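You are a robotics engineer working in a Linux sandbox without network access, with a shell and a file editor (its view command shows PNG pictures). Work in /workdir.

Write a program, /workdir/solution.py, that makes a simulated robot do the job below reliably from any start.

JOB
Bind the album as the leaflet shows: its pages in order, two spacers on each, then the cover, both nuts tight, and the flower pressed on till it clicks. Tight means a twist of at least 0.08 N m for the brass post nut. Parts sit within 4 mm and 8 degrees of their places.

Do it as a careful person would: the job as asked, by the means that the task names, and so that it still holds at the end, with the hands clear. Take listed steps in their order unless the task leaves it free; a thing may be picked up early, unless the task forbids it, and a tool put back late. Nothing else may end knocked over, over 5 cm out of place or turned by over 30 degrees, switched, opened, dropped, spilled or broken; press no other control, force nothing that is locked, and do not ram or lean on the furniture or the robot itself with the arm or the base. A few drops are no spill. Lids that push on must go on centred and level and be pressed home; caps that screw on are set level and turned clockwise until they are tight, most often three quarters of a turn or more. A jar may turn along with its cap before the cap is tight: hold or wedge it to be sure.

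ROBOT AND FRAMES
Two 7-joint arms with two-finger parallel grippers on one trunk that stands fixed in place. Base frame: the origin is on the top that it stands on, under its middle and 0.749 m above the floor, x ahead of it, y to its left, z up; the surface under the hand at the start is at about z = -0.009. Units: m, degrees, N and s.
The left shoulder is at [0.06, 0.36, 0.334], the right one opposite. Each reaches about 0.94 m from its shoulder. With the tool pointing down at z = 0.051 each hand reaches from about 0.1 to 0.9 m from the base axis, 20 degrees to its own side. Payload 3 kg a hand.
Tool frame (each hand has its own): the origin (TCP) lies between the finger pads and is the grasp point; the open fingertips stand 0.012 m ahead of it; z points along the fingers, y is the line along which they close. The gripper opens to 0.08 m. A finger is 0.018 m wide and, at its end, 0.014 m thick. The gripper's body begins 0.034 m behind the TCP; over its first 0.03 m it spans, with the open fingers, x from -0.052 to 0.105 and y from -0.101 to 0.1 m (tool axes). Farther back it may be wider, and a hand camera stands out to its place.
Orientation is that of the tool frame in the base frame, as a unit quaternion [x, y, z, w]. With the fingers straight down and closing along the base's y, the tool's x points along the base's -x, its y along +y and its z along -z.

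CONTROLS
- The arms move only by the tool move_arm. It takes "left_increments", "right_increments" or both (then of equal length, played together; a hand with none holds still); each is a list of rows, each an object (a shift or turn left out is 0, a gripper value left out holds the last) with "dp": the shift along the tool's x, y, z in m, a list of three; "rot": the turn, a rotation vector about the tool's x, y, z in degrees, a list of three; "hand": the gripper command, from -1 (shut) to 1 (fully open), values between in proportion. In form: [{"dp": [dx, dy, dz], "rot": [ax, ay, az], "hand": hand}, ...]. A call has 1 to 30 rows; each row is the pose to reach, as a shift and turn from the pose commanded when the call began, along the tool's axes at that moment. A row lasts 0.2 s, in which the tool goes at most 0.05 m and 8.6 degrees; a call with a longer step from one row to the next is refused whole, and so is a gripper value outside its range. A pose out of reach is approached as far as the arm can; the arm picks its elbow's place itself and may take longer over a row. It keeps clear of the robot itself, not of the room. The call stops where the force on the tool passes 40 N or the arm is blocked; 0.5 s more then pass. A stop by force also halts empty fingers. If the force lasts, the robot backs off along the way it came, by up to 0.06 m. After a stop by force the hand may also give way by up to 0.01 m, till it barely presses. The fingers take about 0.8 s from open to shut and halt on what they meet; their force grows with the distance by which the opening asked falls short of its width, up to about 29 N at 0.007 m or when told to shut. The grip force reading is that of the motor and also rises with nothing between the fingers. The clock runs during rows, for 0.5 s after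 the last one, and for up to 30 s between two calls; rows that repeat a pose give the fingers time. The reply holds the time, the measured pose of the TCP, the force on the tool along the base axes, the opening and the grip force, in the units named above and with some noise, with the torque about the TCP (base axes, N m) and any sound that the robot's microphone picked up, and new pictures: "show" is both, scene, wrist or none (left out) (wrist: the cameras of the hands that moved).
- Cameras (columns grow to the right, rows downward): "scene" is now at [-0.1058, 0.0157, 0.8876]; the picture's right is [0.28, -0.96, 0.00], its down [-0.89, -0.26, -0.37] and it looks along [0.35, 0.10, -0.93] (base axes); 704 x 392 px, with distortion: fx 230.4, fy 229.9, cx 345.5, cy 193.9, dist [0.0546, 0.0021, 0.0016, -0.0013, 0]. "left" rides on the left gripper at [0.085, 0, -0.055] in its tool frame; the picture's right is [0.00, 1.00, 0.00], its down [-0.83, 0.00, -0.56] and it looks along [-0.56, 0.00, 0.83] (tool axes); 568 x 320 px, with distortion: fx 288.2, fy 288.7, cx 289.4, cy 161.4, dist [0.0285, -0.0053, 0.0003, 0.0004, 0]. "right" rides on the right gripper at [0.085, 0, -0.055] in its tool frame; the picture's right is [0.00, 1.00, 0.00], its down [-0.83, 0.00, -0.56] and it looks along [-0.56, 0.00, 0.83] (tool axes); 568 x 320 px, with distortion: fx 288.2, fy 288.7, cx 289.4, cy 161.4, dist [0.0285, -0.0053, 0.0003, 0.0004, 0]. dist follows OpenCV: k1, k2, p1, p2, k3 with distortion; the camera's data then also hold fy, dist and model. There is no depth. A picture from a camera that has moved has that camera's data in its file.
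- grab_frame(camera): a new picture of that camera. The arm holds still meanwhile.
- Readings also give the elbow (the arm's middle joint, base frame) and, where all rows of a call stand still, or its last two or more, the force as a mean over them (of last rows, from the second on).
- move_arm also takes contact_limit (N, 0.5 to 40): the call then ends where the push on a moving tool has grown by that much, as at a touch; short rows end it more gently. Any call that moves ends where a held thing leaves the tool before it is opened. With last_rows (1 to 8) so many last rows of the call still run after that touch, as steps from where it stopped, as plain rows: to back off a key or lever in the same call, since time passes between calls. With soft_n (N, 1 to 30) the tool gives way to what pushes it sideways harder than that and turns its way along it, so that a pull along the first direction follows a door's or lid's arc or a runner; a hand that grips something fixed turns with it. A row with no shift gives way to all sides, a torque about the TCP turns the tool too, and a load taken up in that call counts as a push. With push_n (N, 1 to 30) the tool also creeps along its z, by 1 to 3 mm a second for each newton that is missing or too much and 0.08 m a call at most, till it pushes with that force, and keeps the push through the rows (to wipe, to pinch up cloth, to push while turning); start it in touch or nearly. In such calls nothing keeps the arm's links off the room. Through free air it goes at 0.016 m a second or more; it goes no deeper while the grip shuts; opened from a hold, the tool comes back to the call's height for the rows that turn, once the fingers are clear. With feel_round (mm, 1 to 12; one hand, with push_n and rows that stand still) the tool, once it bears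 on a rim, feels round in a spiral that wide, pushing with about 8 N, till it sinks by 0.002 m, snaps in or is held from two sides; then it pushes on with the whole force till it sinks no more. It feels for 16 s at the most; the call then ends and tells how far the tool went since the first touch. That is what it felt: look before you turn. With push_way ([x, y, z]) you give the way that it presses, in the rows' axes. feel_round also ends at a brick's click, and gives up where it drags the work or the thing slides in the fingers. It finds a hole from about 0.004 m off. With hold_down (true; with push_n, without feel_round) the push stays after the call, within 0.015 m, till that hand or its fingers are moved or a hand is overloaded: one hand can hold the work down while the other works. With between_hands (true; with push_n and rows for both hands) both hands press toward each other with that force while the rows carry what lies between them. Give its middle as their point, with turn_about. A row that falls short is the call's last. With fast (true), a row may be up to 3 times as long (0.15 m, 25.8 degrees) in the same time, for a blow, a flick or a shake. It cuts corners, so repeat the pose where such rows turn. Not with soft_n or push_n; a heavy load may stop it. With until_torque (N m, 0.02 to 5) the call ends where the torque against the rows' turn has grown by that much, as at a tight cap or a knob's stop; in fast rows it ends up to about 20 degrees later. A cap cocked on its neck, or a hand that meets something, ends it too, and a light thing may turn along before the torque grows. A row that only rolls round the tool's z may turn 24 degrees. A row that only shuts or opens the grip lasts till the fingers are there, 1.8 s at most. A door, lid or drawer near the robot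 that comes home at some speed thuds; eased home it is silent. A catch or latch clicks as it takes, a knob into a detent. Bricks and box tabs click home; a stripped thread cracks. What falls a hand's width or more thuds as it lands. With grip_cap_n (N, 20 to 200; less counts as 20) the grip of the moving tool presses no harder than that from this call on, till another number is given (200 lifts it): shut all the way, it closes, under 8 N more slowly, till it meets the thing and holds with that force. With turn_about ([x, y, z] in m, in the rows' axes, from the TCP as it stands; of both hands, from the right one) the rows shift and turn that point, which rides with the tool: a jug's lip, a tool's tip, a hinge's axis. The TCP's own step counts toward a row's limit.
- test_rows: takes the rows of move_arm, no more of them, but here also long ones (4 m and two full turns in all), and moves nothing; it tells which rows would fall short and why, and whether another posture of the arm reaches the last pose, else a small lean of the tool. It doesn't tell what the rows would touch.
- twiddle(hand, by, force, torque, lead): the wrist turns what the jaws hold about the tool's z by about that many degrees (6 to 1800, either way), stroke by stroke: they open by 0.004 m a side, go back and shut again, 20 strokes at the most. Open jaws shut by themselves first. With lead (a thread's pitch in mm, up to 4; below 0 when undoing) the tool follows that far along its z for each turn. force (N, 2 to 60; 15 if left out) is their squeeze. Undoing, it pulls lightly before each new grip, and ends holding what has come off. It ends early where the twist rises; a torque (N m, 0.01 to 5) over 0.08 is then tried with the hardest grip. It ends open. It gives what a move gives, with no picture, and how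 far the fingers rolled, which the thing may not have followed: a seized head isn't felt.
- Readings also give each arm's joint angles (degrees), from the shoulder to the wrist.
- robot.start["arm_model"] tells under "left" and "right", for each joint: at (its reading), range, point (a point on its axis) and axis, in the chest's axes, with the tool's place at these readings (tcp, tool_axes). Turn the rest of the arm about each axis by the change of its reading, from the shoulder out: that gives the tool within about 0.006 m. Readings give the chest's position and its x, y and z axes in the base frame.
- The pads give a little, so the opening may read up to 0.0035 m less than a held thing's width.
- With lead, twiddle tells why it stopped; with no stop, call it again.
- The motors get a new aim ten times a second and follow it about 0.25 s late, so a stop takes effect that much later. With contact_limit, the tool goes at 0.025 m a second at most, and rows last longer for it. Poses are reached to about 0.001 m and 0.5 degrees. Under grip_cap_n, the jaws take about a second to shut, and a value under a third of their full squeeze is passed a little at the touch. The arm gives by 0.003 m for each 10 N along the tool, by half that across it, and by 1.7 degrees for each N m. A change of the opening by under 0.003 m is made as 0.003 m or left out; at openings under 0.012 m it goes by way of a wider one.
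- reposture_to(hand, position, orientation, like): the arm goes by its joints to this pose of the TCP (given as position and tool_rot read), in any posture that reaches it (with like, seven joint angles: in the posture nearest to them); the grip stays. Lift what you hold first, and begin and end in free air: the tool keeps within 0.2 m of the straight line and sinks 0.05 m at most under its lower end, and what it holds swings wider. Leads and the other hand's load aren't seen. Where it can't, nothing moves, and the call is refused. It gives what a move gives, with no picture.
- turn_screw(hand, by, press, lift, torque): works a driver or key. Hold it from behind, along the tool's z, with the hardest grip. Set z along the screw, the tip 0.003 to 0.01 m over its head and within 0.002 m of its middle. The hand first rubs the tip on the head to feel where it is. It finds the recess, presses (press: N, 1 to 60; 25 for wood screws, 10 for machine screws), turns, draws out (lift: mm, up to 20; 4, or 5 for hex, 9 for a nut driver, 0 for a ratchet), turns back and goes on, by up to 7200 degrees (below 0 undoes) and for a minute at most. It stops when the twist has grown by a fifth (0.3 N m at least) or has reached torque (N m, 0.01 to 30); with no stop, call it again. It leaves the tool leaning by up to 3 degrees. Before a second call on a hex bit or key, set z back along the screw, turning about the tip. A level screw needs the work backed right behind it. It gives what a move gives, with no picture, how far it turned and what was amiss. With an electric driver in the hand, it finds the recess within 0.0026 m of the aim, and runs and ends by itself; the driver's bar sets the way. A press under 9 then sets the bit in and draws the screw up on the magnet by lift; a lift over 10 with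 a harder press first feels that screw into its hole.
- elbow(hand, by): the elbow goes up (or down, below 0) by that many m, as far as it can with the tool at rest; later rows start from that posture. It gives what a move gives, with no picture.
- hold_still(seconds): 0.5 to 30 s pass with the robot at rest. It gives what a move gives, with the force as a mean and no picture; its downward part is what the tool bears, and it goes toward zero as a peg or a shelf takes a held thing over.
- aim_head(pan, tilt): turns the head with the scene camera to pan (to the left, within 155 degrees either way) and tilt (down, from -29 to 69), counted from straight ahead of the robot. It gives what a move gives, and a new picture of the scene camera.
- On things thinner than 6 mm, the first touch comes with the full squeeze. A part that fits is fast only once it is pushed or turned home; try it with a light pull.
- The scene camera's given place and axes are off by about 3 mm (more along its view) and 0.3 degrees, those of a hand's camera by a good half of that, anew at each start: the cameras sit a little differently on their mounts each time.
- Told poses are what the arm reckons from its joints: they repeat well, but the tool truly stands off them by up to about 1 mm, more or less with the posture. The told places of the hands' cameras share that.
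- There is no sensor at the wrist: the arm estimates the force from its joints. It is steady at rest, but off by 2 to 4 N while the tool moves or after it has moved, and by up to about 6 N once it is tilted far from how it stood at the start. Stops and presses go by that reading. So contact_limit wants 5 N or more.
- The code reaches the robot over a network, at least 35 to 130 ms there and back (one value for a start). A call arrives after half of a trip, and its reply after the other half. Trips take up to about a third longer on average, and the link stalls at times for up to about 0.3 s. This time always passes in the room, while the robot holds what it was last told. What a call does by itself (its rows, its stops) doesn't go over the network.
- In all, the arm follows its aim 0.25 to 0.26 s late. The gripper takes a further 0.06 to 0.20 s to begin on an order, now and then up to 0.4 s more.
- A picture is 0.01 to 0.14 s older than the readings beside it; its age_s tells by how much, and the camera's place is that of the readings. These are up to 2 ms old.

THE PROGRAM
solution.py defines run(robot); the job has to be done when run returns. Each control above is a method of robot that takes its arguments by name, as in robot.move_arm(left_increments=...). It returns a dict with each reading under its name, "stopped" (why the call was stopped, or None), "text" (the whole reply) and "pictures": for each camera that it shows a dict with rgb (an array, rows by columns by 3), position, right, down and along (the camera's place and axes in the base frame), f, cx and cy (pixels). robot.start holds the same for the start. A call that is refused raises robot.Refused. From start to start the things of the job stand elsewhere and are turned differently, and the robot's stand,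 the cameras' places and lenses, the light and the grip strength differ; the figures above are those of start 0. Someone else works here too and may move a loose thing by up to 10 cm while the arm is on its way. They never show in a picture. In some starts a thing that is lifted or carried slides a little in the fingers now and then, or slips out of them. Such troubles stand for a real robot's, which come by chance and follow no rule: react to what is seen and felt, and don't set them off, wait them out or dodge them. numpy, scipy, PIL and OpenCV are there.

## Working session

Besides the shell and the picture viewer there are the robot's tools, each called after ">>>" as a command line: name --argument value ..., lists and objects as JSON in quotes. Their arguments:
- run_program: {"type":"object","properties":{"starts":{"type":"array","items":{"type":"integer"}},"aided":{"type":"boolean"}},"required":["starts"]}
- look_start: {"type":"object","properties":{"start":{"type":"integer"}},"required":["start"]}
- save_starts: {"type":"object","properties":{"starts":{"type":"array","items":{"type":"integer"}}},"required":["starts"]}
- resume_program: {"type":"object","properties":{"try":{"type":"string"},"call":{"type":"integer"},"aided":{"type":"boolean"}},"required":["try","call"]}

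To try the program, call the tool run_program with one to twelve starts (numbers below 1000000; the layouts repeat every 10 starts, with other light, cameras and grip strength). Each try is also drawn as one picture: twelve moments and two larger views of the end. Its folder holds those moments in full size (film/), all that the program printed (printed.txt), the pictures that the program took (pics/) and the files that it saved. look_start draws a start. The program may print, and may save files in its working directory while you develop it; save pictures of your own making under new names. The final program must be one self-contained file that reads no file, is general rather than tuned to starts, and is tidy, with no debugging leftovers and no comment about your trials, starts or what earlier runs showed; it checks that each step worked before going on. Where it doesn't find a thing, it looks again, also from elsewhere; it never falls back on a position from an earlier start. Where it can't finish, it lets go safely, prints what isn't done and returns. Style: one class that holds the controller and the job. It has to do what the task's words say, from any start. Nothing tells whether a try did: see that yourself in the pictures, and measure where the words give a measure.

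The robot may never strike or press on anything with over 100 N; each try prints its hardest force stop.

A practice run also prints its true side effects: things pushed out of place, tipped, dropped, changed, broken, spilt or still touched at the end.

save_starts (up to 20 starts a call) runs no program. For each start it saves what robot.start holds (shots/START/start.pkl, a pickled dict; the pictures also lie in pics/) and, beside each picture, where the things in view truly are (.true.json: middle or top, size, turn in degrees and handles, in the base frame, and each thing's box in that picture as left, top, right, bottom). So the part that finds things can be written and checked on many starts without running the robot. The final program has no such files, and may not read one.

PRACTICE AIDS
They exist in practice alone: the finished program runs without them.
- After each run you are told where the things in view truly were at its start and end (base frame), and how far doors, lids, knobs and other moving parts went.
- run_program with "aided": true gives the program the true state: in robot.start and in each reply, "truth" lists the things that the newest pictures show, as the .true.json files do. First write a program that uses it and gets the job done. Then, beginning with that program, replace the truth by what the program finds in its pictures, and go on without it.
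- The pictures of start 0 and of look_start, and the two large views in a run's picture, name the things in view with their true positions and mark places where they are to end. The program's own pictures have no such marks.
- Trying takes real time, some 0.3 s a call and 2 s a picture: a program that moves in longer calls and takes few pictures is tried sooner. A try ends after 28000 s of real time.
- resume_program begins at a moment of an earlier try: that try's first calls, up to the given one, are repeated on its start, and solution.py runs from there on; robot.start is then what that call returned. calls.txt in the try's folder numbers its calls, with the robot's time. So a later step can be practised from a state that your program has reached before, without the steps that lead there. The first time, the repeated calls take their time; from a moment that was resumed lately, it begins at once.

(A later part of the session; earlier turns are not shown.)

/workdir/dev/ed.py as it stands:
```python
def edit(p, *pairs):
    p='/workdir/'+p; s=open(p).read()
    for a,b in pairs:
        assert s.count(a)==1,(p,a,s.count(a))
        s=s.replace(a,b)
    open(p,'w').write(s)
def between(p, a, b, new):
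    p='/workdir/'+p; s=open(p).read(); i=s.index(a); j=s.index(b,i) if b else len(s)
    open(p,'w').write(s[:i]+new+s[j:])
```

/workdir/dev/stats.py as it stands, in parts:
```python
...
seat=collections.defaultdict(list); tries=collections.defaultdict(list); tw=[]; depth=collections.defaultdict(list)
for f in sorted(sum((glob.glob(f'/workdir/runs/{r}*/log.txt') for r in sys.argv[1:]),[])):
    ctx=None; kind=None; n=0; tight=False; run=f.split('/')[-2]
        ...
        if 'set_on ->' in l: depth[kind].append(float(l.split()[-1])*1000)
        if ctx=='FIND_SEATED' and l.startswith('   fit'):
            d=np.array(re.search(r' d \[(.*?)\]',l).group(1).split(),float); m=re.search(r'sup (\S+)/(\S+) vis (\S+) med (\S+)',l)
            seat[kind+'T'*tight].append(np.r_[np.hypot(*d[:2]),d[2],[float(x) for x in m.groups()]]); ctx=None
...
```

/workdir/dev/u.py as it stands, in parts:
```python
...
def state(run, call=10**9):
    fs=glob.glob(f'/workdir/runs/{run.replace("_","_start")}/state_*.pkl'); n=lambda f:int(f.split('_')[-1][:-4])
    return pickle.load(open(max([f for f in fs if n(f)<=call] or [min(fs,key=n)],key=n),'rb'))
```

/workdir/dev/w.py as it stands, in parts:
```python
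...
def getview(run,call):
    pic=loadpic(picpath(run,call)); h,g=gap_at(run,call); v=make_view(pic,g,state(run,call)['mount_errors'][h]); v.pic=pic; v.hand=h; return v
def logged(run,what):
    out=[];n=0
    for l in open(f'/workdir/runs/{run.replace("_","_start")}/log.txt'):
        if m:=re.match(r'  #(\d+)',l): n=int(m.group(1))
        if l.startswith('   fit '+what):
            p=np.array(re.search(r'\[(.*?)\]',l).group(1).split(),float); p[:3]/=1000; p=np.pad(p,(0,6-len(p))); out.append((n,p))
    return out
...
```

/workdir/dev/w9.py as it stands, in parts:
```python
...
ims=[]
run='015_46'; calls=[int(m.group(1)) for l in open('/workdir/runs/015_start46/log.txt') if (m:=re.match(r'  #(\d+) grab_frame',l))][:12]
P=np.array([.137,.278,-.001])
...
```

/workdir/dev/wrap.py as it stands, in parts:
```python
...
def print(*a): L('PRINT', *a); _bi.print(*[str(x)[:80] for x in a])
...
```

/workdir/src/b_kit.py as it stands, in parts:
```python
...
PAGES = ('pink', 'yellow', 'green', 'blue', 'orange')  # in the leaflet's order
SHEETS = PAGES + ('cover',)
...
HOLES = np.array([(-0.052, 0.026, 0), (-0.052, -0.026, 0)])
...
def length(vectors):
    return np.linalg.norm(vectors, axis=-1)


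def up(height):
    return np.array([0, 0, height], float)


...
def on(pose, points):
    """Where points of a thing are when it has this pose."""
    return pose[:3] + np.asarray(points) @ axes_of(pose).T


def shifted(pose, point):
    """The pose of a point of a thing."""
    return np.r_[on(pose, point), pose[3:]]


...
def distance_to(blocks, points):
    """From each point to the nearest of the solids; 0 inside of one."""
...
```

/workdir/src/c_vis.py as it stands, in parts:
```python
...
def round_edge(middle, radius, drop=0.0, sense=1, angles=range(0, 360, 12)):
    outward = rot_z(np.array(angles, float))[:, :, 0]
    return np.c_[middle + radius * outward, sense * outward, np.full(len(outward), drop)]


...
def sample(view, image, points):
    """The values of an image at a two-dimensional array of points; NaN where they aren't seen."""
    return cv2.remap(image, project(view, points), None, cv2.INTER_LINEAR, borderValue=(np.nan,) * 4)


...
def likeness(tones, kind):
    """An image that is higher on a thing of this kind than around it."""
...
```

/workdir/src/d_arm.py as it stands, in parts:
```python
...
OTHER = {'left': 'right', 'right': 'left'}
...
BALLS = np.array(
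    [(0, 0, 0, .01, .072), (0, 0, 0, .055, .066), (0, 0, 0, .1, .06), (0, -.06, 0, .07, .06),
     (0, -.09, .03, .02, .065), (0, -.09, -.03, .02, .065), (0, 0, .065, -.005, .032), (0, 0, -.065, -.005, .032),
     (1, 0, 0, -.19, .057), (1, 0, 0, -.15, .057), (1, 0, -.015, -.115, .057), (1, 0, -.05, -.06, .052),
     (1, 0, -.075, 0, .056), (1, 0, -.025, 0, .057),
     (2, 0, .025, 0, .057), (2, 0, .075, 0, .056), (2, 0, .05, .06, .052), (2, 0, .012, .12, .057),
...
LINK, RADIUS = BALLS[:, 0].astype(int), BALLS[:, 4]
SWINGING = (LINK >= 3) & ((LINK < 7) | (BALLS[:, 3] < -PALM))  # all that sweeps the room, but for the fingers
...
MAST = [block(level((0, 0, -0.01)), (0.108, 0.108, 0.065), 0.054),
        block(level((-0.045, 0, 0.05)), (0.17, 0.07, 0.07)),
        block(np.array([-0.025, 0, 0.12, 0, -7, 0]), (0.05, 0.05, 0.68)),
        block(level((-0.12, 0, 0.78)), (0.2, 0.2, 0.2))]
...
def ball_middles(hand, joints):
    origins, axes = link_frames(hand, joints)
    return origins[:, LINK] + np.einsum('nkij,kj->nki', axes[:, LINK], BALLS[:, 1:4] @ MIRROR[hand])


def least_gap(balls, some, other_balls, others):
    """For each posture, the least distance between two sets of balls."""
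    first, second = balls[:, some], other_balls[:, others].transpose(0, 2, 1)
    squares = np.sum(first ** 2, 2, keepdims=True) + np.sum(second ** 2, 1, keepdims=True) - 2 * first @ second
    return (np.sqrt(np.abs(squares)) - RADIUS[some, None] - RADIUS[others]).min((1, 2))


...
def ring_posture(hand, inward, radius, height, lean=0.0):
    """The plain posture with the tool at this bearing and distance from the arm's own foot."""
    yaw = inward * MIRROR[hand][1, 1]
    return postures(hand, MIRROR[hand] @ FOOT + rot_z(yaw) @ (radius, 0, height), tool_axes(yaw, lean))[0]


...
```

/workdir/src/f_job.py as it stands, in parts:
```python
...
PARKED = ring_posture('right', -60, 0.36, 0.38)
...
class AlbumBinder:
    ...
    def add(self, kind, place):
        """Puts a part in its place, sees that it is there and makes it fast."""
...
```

```bash
cd /workdir/dev; cat > w12.py <<'E'
from w import *
import collections
rows=collections.defaultdict(list)
for f in sorted(sum((glob.glob(f'/workdir/runs/{r}*/log.txt') for r in sys.argv[1:]),[])):
    run=f.split('/')[-2].replace('start',''); cur=None
    for l in open(f):
        if m:=re.match(r'  #(\d+)',l): n=int(m.group(1))
        if l[0].isupper():
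            if cur is not None:
                ok='slipped' in l or not l.startswith('PRINT')
                for i,(n_,x) in enumerate(cur.items()): rows[kind,i,ok].append((run,n_,*x))
            cur=None
            if l.startswith('PICK'): cur={}; kind=l.split()[2]; kind='sheet' if kind in SHEETS else kind
        elif cur is not None and l.startswith('   fit'):
            p=np.array(re.search(r'\[(.*?)\]',l).group(1).split(),float); p[:3]/=1000
            d=np.array(re.search(r' d \[(.*?)\]',l).group(1).split(),float); m=re.search(r'sup (\S+)/(\S+) vis (\S+) med (\S+)',l)
            cur[n]=[p,np.hypot(*d[:2]),float(m.group(1)),float(m.group(4))]
        elif cur is not None and l.startswith('   judge'): cur[n].append(float(l.split()[-1]))
for k,v in sorted(rows.items()):
    a=np.array([x[3:7] for x in v])
    if k[2]: print(k,len(v),'d max',np.sort(a[:,0])[-3:],'sup',np.sort(a[:,1])[:3],'med',np.sort(a[:,2])[:3],'judge',np.sort(a[:,3])[:4])
    else: print(k,[(x[0][-2:],x[1],round(x[3]),x[5],x[6]) for x in v if 0<x[6]<.95])
for k in rows:
    if k[0]=='nut':
        for run,n,p,*_,j in rows[k]:
            v=getview(run,n); face,heart=(sample(v,v.tones,on(p,round_edge(up(.011),r)[None,:,:3]))[0] for r in (.0073,.001))
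            if k[1]: print(run,n,j,np.nanmedian(face,0),np.median(heart,0)-np.nanmedian(face,0))
E
OMP_NUM_THREADS=1 python w12.py 015
```

```text
('flower', 0, False) []
('flower', 0, True) 7 d max [1.342 1.6   1.653] sup [0.77 0.94 0.94] med [0.73 0.89 0.94] judge [0.77 0.9  0.92 0.98]
('flower', 1, False) []
('flower', 1, True) 7 d max [0.5   0.531 1.354] sup [0.88 0.9  0.94] med [0.68 0.81 0.93] judge [0.83 0.85 0.9  0.9 ]
('nut', 0, False) []
('nut', 0, True) 14 d max [2.266 2.343 2.488] sup [1. 1. 1.] med [0.46 0.53 0.53] judge [0.97 1.   1.   1.  ]
('nut', 1, False) [('38', 996, 2, 0.7, 0.93), ('38', 1046, 2, 0.61, 0.93), ('38', 1100, 1, 0.68, 0.93), ('38', 1218, 2, 0.64, 0.93)]
('nut', 1, True) 14 d max [0.672 0.725 1.545] sup [0.8 1.  1. ] med [0.4  0.43 0.46] judge [0.7 1.  1.  1. ]
('sheet', 0, False) [('34', 170, 1, 0.68, 0.9), ('34', 218, 1, 0.66, 0.9), ('34', 271, 1, 0.68, 0.89), ('34', 321, 1, 0.66, 0.9), ('34', 375, 1, 0.68, 0.9), ('34', 431, 1, 0.66, 0.9)]
('sheet', 0, True) 67 d max [3.973 4.188 4.409] sup [0.95 0.96 0.97] med [0.55 0.57 0.6 ] judge [0.95 0.96 0.97 0.98]
('sheet', 1, False) [('35', 135, 3, 0.0, 0.11), ('36', 81, 28, 0.0, 0.03)]
('sheet', 1, True) 67 d max [1.183 1.371 1.642] sup [0.73 0.78 0.8 ] med [0.46 0.47 0.48] judge [0.73 0.78 0.8  0.88]
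('spacer', 0, False) [('33', 435, 2, 0.16, 0.5), ('33', 485, 1, 0.07, 0.47), ('33', 541, 0, 0.07, 0.47), ('33', 592, 0, 0.05, 0.43), ('42', 365, 3, 0.1, 0.5), ('42', 415, 0, 0.24, 0.7), ('42', 467, 0, 0.08, 0.43), ('42', 566, 0, 0.45, 0.73), ('46', 128, 0, 0.18, 0.63), ('46', 178, 0, 0.19, 0.67), ('46', 226, 0, 0.21, 0.57), ('46', 281, 4, 0.35, 0.7), ('46', 331, 3, 0.26, 0.7)]
('spacer', 0, True) 111 d max [2.19  2.703 2.903] sup [0.8  0.97 1.  ] med [0.51 0.54 0.63] judge [0.8  0.9  0.97 1.  ]
('spacer', 1, False) [('36', 762, 1, 0.28, 0.8), ('36', 811, 1, 0.42, 0.8), ('36', 865, 1, 0.33, 0.83), ('36', 925, 1, 0.4, 0.77), ('36', 985, 1, 0.47, 0.83), ('37', 105, 18, 0.17, 0.56), ('42', 417, 0, 0.19, 0.6), ('42', 568, 1, 0.27, 0.63), ('46', 130, 0, 0.14, 0.53), ('46', 180, 0, 0.08, 0.47), ('46', 283, 3, 0.27, 0.7), ('46', 333, 1, 0.24, 0.57)]
('spacer', 1, True) 111 d max [1.123 1.185 1.2  ] sup [0.9 0.9 0.9] med [0.31 0.43 0.59] judge [0.57 0.67 0.83 0.87]
015_30 751 1.0 [3.825 0.351 0.502] [ 0.015  0.01  -0.006]
015_30 793 1.0 [3.739 0.495 0.555] [ 0.025 -0.03  -0.028]
015_30 813 1.0 [4.299 0.276 0.479] [ 0.022 -0.001  0.002]
015_31 690 1.0 [3.85  0.374 0.509] [ 0.018 -0.009 -0.005]
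015_31 729 1.0 [3.668 0.478 0.516] [-0.022  0.017  0.005]
015_31 747 1.0 [3.832 0.406 0.509] [-0.022  0.002  0.008]
015_35 720 1.0 [3.714 0.481 0.499] [-0.015  0.019  0.024]
015_35 806 1.0 [3.34  0.513 0.451] [-0.033 -0.001 -0.036]
015_35 825 1.0 [3.923 0.571 0.546] [ 0.014 -0.014 -0.028]
015_38 938 1.0 [3.422 0.558 0.486] [-0.002  0.     0.021]
015_38 956 0.7 [3.872 0.533 0.546] [-0.027  0.015  0.007]
015_39 754 1.0 [3.934 0.563 0.532] [ 0.002 -0.01  -0.005]
015_39 945 1.0 [4.586 0.345 0.483] [ 0.104 -0.03  -0.002]
015_39 965 1.0 [4.425 0.318 0.472] [-0.009  0.006 -0.007]
015_35 761 0.0 [3.473 0.455 0.481] [ 0.151 -0.005 -0.008]
015_38 996 0.93 [5.22  0.163 0.398] [ 0.032 -0.058 -0.019]
015_38 1046 0.93 [5.079 0.178 0.397] [ 0.043 -0.001 -0.021]
015_38 1100 0.93 [5.159 0.176 0.401] [ 0.048 -0.001 -0.022]
015_38 1158 0.97 [5.247 0.101 0.411] [ 0.028 -0.053 -0.008]
015_38 1218 0.93 [5.169 0.176 0.405] [ 0.053 -0.008 -0.033]
015_38 1280 1.0 [5.189 0.175 0.414] [ 0.04  -0.036 -0.004]
015_39 794 0.0 [4.184 0.4   0.498] [ 0.184 -0.024 -0.002]
015_39 841 0.0 [4.184 0.403 0.498] [ 0.17  -0.022 -0.003]
015_39 891 0.0 [4.219 0.399 0.5  ] [ 0.18  -0.029 -0.006]
```

```bash
cd /workdir/dev; cat > w13.py <<'E'
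from w import *
import collections,os
data=[]
for f in sorted(sum((glob.glob(f'/workdir/runs/{r}*/log.txt') for r in sys.argv[1:]),[])):
    run=f.split('/')[-2].replace('start',''); kind=None; grabs=[]
    for l in open(f):
        if m:=re.match(r'  #(\d+)',l):
            n=int(m.group(1))
            if 'grab_frame' in l: grabs.append(n)
        if l.startswith('ADD'): kind=l.split()[1]; call=int(re.search(r'call (\d+)',l).group(1))
        if l[0].isupper(): ctx=l.split()[0]
        if kind=='spacer' and (l.startswith('   fit any') or ctx=='FIND_SEATED' and l.startswith('   fit spacer')):
            st=state(run,call); done=st['done']; data.append((run,grabs[-2:],PAGES[done//3],shifted(st['board'],st['steps'][done][2]),ctx=='FIND_SEATED'))
res=collections.defaultdict(list)
for run,calls,page,seat,after in data:
    V=[getview(run,c) for c in calls]
    ring=on(seat,round_edge(up(0),.006)[None,:,:3])
    like=np.hstack([sample(v,likeness(v.tones,page),ring)[0] for v in V])
    res[page,after].append((round(float(np.nanmedian(like)),2),run[-2:],calls[1],round(np.isfinite(like).mean(),2)))
for k,v in sorted(res.items()):
    v.sort(); print(k,len(v),'vis',min(x[3] for x in v),[x[:3] for x in (v[::-1] if k[1] else v)[:7]])
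E
OMP_NUM_THREADS=1 python w13.py 015
```

```text
('blue', False) 12 vis 1.0 [(0.8, '39', 507), (0.82, '36', 690), (0.83, '36', 643), (0.86, '39', 554), (0.87, '30', 548), (0.89, '35', 482), (0.93, '30', 495)]
('blue', True) 12 vis 1.0 [(0.0, '39', 566), (0.0, '39', 520), (0.0, '38', 524), (0.0, '38', 469), (0.0, '36', 708), (0.0, '36', 656), (0.0, '35', 544)]
('green', False) 12 vis 1.0 [(0.95, '30', 409), (0.95, '38', 288), (0.99, '36', 489), (1.0, '30', 374), (1.0, '31', 305), (1.0, '31', 358), (1.0, '35', 351)]
('green', True) 12 vis 1.0 [(0.0, '39', 419), (0.0, '39', 391), (0.0, '38', 371), (0.0, '38', 300), (0.0, '36', 548), (0.0, '36', 501), (0.0, '35', 395)]
('orange', False) 10 vis 1.0 [(0.99, '31', 591), (0.99, '35', 608), (1.0, '30', 650), (1.0, '30', 703), (1.0, '31', 640), (1.0, '35', 663), (1.0, '38', 821)]
('orange', True) 15 vis 1.0 [(1.0, '36', 998), (1.0, '36', 938), (1.0, '36', 878), (1.0, '36', 824), (1.0, '36', 775), (0.69, '35', 682), (0.54, '35', 627)]
('pink', False) 24 vis 1.0 [(0.22, '42', 201), (0.42, '33', 204), (0.86, '36', 183), (0.87, '36', 241), (0.88, '39', 108), (0.88, '42', 113), (0.9, '38', 84)]
('pink', True) 28 vis 1.0 [(1.0, '39', 141), (1.0, '37', 117), (0.57, '33', 217), (0.44, '42', 97), (0.43, '33', 153), (0.4, '30', 149), (0.36, '42', 213)]
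('yellow', False) 17 vis 1.0 [(0.52, '33', 380), (0.79, '35', 289), (0.81, '30', 276), (0.85, '35', 258), (0.87, '39', 278), (0.87, '42', 310), (0.88, '30', 311)]
('yellow', True) 27 vis 1.0 [(0.66, '33', 443), (0.66, '33', 396), (0.65, '33', 392), (0.63, '33', 494), (0.63, '33', 332), (0.58, '33', 547), (0.57, '33', 328)]
```

```bash
cd /workdir/dev; python - <<'E'
from ed import *
between('dev/w13.py',"    like=np","for k,v in sorted","""    st=state(run,calls[0]-1); mid=shifted(st['board'],np.r_[HOLES.mean(0)[:2],seat[2]-st['table']])
    f=[]
    for v in V:
        a,b=(np.nanmedian(sample(v,v.tones,on(p,round_edge(up(0),.006)[None,:,:3]))[0],0) for p in (seat,mid)); f.append(length(a-b))
    res[page,after].append((round(float(min(f)),2),run[-2:],calls[1],round(float(max(f)),2)))
""")
between('dev/w13.py',"    v.sort()",None,"    v.sort(); print(k,len(v),*[x for x in (v if k[1] else v[::-1])[:8 if k[1] else 5]])\n")
E
OMP_NUM_THREADS=1 python w13.py 015 | tr -d "',"
```

```text
(blue False) 12 (0.26 30 495 0.56) (0.21 36 643 0.64) (0.21 31 462 0.4) (0.2 31 509 0.47) (0.19 35 482 0.21)
(blue True) 12 (1.1 36 656 1.94) (1.13 39 566 1.48) (1.14 30 560 1.56) (1.19 31 521 1.67) (1.27 39 520 1.62) (1.3 31 475 1.65) (1.32 30 507 1.67) (1.32 35 495 1.51)
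(green False) 12 (0.18 30 374 0.61) (0.14 38 358 0.18) (0.14 30 409 0.48) (0.13 35 383 0.42) (0.11 36 489 0.65)
(green True) 12 (1.16 30 421 1.34) (1.18 35 395 1.88) (1.23 38 371 1.43) (1.24 31 324 1.56) (1.24 36 548 1.48) (1.25 35 364 1.46) (1.27 38 300 1.64) (1.28 30 393 1.62)
(orange False) 10 (0.22 31 640 0.48) (0.22 31 591 0.43) (0.13 35 663 0.15) (0.1 39 683 0.46) (0.1 39 634 0.33)
(orange True) 15 (0.35 36 878 0.55) (0.36 36 998 0.5) (0.38 36 775 0.42) (0.39 36 938 0.4) (0.4 36 824 0.43) (0.88 39 695 1.67) (0.89 30 663 1.35) (0.9 31 652 1.6)
(pink False) 24 (1.47 42 201 2.06) (1.06 33 204 1.75) (0.3 37 166 0.53) (0.24 30 86 0.59) (0.18 42 113 0.98)
(pink True) 28 (0.07 39 141 0.45) (0.25 37 117 0.51) (0.88 36 259 1.36) (0.95 36 225 2.06) (1.01 34 134 1.51) (1.02 34 165 1.32) (1.06 33 148 1.73) (1.07 32 203 1.74)
(yellow False) 17 (0.51 33 380 0.85) (0.23 42 310 0.65) (0.2 30 311 0.39) (0.19 30 276 0.52) (0.17 31 224 0.17)
(yellow True) 27 (0.45 33 328 0.9) (0.46 33 332 0.85) (0.55 33 547 1.08) (0.57 33 396 1.13) (0.65 33 392 1.11) (0.67 33 443 1.19) (0.79 33 494 1.19) (0.97 36 421 1.35)
```

```bash
cd /workdir/dev; cat > w14.py <<'E'
from w import *
rows=[]
BODY=(LINK>=5)&SWINGING
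for f in sorted(sum((glob.glob(f'/workdir/runs/{r}*/log.txt') for r in sys.argv[1:]),[])):
    run=f.split('/')[-2].replace('start','')
    for l in open(f):
        if m:=re.match(r'  #(\d+) (move_arm|reposture_to) (left|right).* t \S+ (\[.*?\]).* q \[(.*?)\]',l):
            q=np.array(m.group(5).split(),float); h=m.group(3); b=ball_middles(h,q); o=ball_middles(OTHER[h],PARKED)
            dm=(distance_to(MAST,b[:,SWINGING])-RADIUS[SWINGING])[0]
            rows.append((least_gap(b,LINK<=2,b,BODY)[0],least_gap(b,SWINGING,o,LINK>=0)[0],dm.min(),run,m.group(1),m.group(2)[:3],h[0],m.group(4),"robot's body" in l,BALLS[SWINGING][dm.argmin()]))
for i,nm in enumerate(('self','other','mast')):
    print(nm); seen=set()
    for r in sorted(rows,key=lambda r:r[i]):
        k=(r[3],r[8],int(r[4])//(30 if i else 3000))
        if k in seen: continue
        seen.add(k); print('  %.3f'%r[i],*r[3:9],r[9] if i==2 else '')
        if len(seen)>7: break
print([r for r in rows if r[8] and r[3]=='015_30'])
E
OMP_NUM_THREADS=1 python w14.py 015 010
```

```text
self
  0.028 015_38 1164 mov r [ 167.6 -403.5   76.3] False 
  0.029 015_34 171 mov l [174.6 385.8  44.9] False 
  0.032 015_36 864 mov l [142.8 273.4  48.6] True 
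  0.032 015_38 1157 mov r [ 167.7 -403.9   49.1] True 
  0.032 015_36 766 mov l [142.6 273.5  46.7] False 
  0.036 015_39 609 mov r [ 108.5 -503.9    7. ] False 
  0.036 015_35 636 mov r [ 171.7 -408.2    5.4] False 
  0.044 015_37 441 mov l [200.1 317.1  41.7] False 
other
  0.014 015_33 284 mov r [329.8 322.2 113.5] False 
  0.019 015_33 201 mov r [278.1 328.6 113.2] False 
  0.019 015_34 149 mov r [279.4 315.7 111.7] False 
  0.023 015_33 145 mov r [278.4 328.7 113.9] False 
  0.024 015_34 162 mov r [279.6 315.5 112.2] False 
  0.025 015_39 1141 mov l [ 307.2 -267.4  105.2] False 
  0.026 015_39 1018 mov l [ 307.5 -267.3  105.5] False 
  0.027 015_33 214 mov r [277.7 328.4 113.6] False 
mast
  0.008 015_35 374 mov r [ 98.2 -34.8   3.6] False [ 7.    -0.028  0.    -0.065  0.026]
  0.013 015_30 523 mov l [125.4 -16.3  40.5] False [ 7.     0.     0.077 -0.058  0.025]
  0.015 015_30 490 mov r [125.  108.  111.2] False [5.   0.   0.08 0.   0.05]
  0.018 015_38 143 mov l [ 116.1 -154.2   11.4] False [5.   0.   0.08 0.   0.05]
  0.019 015_35 581 mov l [ 126.  -194.2    4.4] False [5.   0.   0.08 0.   0.05]
  0.019 015_30 399 mov r [141.   37.2  13.7] False [ 7.     0.     0.077 -0.088  0.028]
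  0.020 015_30 118 mov r [124.4 109.2  12.6] False [ 7.     0.     0.077 -0.058  0.025]
  0.020 015_30 120 mov r [125.1 109.1   9.5] False [ 7.     0.     0.077 -0.058  0.025]
[(0.17365618761843077, 0.04056770661098877, 0.03917612203461079, '015_30', '207', 'mov', 'r', '[ 54.4 150.8  44.8]', True, array([ 7.   ,  0.   , -0.077, -0.058,  0.025]))]
```

```bash
cd /workdir/dev; W=150 ../lg 015_33 282 286; W=150 ../lg 015_34 148 151; cat > w15.py <<'E'
from w import *
import subprocess
for run,n in (('015_33',284),('015_34',149),('015_34',151),('015_39',1141),('015_30',207)):
    l=[l for l in open(f'/workdir/runs/{run.replace("_","_start")}/log.txt') if l.startswith(f'  #{n} ')][0]
    h=l.split()[2]; q=np.array(re.search(r' q \[(.*?)\]',l).group(1).split(),float)
    for P in (PARKED,ring_posture('right',-45,.45,.38),ring_posture('right',-80,.42,.4),ring_posture('right',-60,.45,.42)):
        b=ball_middles(h,q)[0]; o=ball_middles(OTHER[h],P)[0]
        D=length(b[:,None]-o)-RADIUS[:,None]-RADIUS; D[~SWINGING]=9; i,j=np.unravel_index(D.argmin(),D.shape); print(run,n,round(D.min(),3),BALLS[i],BALLS[j],P[:2].round())
E
OMP_NUM_THREADS=1 python w15.py
```

```text
 #282 right {n: 6, dp: [-0.1, -0.3, -101.6]} t 470.4 [ 293. -131.7 113.4] F [-1.1, -0.9, 1.0] T -0.07 gap 0.0145 q [ 39 -8 6 170 4 18 -138] 
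 #283 rep right {} t 473.7 [372.1 296.9 113.7] F [-1.8, -2.9, 1.0] T 0.06 gap 0.0145 q [ 57 47 10 82 -9 52 -169] 
 #284 right {n: 3, dp: [0.0, -50.0, 0.0]} t 475.2 [329.8 322.2 113.5] F [-0.9, -1.7, 2.7] T 0.01 gap 0.0145 q [ 57 49 16 79 -14 54 -163] 
 #285 grab_frame right
 #286 right {n: 2, dp: [0.5, 49.3, -0.2]} t 476.4 [372. 298.1 114.8] F [-0.9, -2.3, 1.5] T 0.01 gap 0.0145 q [ 53 48 16 81 -14 53 -167] 
 #148 rep right {} t 220.1 [324.8 294.3 111.8] F [1.3, 0.6, 0.4] T 0.11 gap 0.0146 q [ 40 50 36 87 -33 55 21] 
 #149 right {n: 3, dp: [-0.0, 50.0, 0.0]} t 221.7 [279.4 315.7 111.7] F [1.5, 1.1, -0.7] T 0.1 gap 0.0146 q [ 37 56 48 84 -45 60 30] 
 #150 grab_frame right
 #151 right {n: 3, dp: [0.2, -50.2, -0.1]} t 222.9 [324.8 293.9 112. ] F [1.0, 0.4, 1.5] T 0.01 gap 0.0146 q [ 32 55 47 86 -44 59 26] 
015_33 284 0.014 [5.   0.   0.08 0.   0.05] [2.    0.    0.075 0.    0.056] [-60. -36.]
015_33 284 0.017 [5.   0.   0.08 0.   0.05] [2.    0.    0.075 0.    0.056] [-45. -19.]
015_33 284 0.022 [5.   0.   0.08 0.   0.05] [2.    0.    0.075 0.    0.056] [-80. -25.]
015_33 284 0.014 [5.   0.   0.08 0.   0.05] [2.    0.    0.075 0.    0.056] [-60. -20.]
015_34 149 0.019 [5.   0.   0.08 0.   0.05] [2.    0.    0.075 0.    0.056] [-60. -36.]
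015_34 149 0.016 [5.   0.   0.08 0.   0.05] [2.    0.    0.075 0.    0.056] [-45. -19.]
015_34 149 0.035 [5.   0.   0.08 0.   0.05] [2.    0.    0.075 0.    0.056] [-80. -25.]
015_34 149 0.019 [5.   0.   0.08 0.   0.05] [2.    0.    0.075 0.    0.056] [-60. -20.]
015_34 151 0.066 [5.   0.   0.08 0.   0.05] [2.    0.    0.075 0.    0.056] [-60. -36.]
015_34 151 0.065 [5.   0.   0.08 0.   0.05] [2.    0.    0.075 0.    0.056] [-45. -19.]
015_34 151 0.078 [5.   0.   0.08 0.   0.05] [2.    0.    0.075 0.    0.056] [-80. -25.]
015_34 151 0.066 [5.   0.   0.08 0.   0.05] [2.    0.    0.075 0.    0.056] [-60. -20.]
015_39 1141 0.025 [5.   0.   0.08 0.   0.05] [2.    0.    0.075 0.    0.056] [-60. -36.]
015_39 1141 0.02 [5.   0.   0.08 0.   0.05] [2.    0.    0.075 0.    0.056] [-45. -19.]
015_39 1141 0.042 [5.   0.   0.08 0.   0.05] [2.    0.    0.075 0.    0.056] [-80. -25.]
015_39 1141 0.025 [5.   0.   0.08 0.   0.05] [2.    0.    0.075 0.    0.056] [-60. -20.]
015_30 207 0.041 [ 7.     0.     0.077 -0.088  0.028] [0.   0.   0.   0.1  0.06] [-60. -36.]
015_30 207 0.041 [ 7.     0.     0.077 -0.088  0.028] [0.   0.   0.   0.1  0.06] [-45. -19.]
015_30 207 0.041 [ 7.     0.     0.077 -0.088  0.028] [0.   0.   0.   0.1  0.06] [-80. -25.]
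015_30 207 0.041 [ 7.     0.     0.077 -0.088  0.028] [0.   0.   0.   0.1  0.06] [-60. -20.]
```

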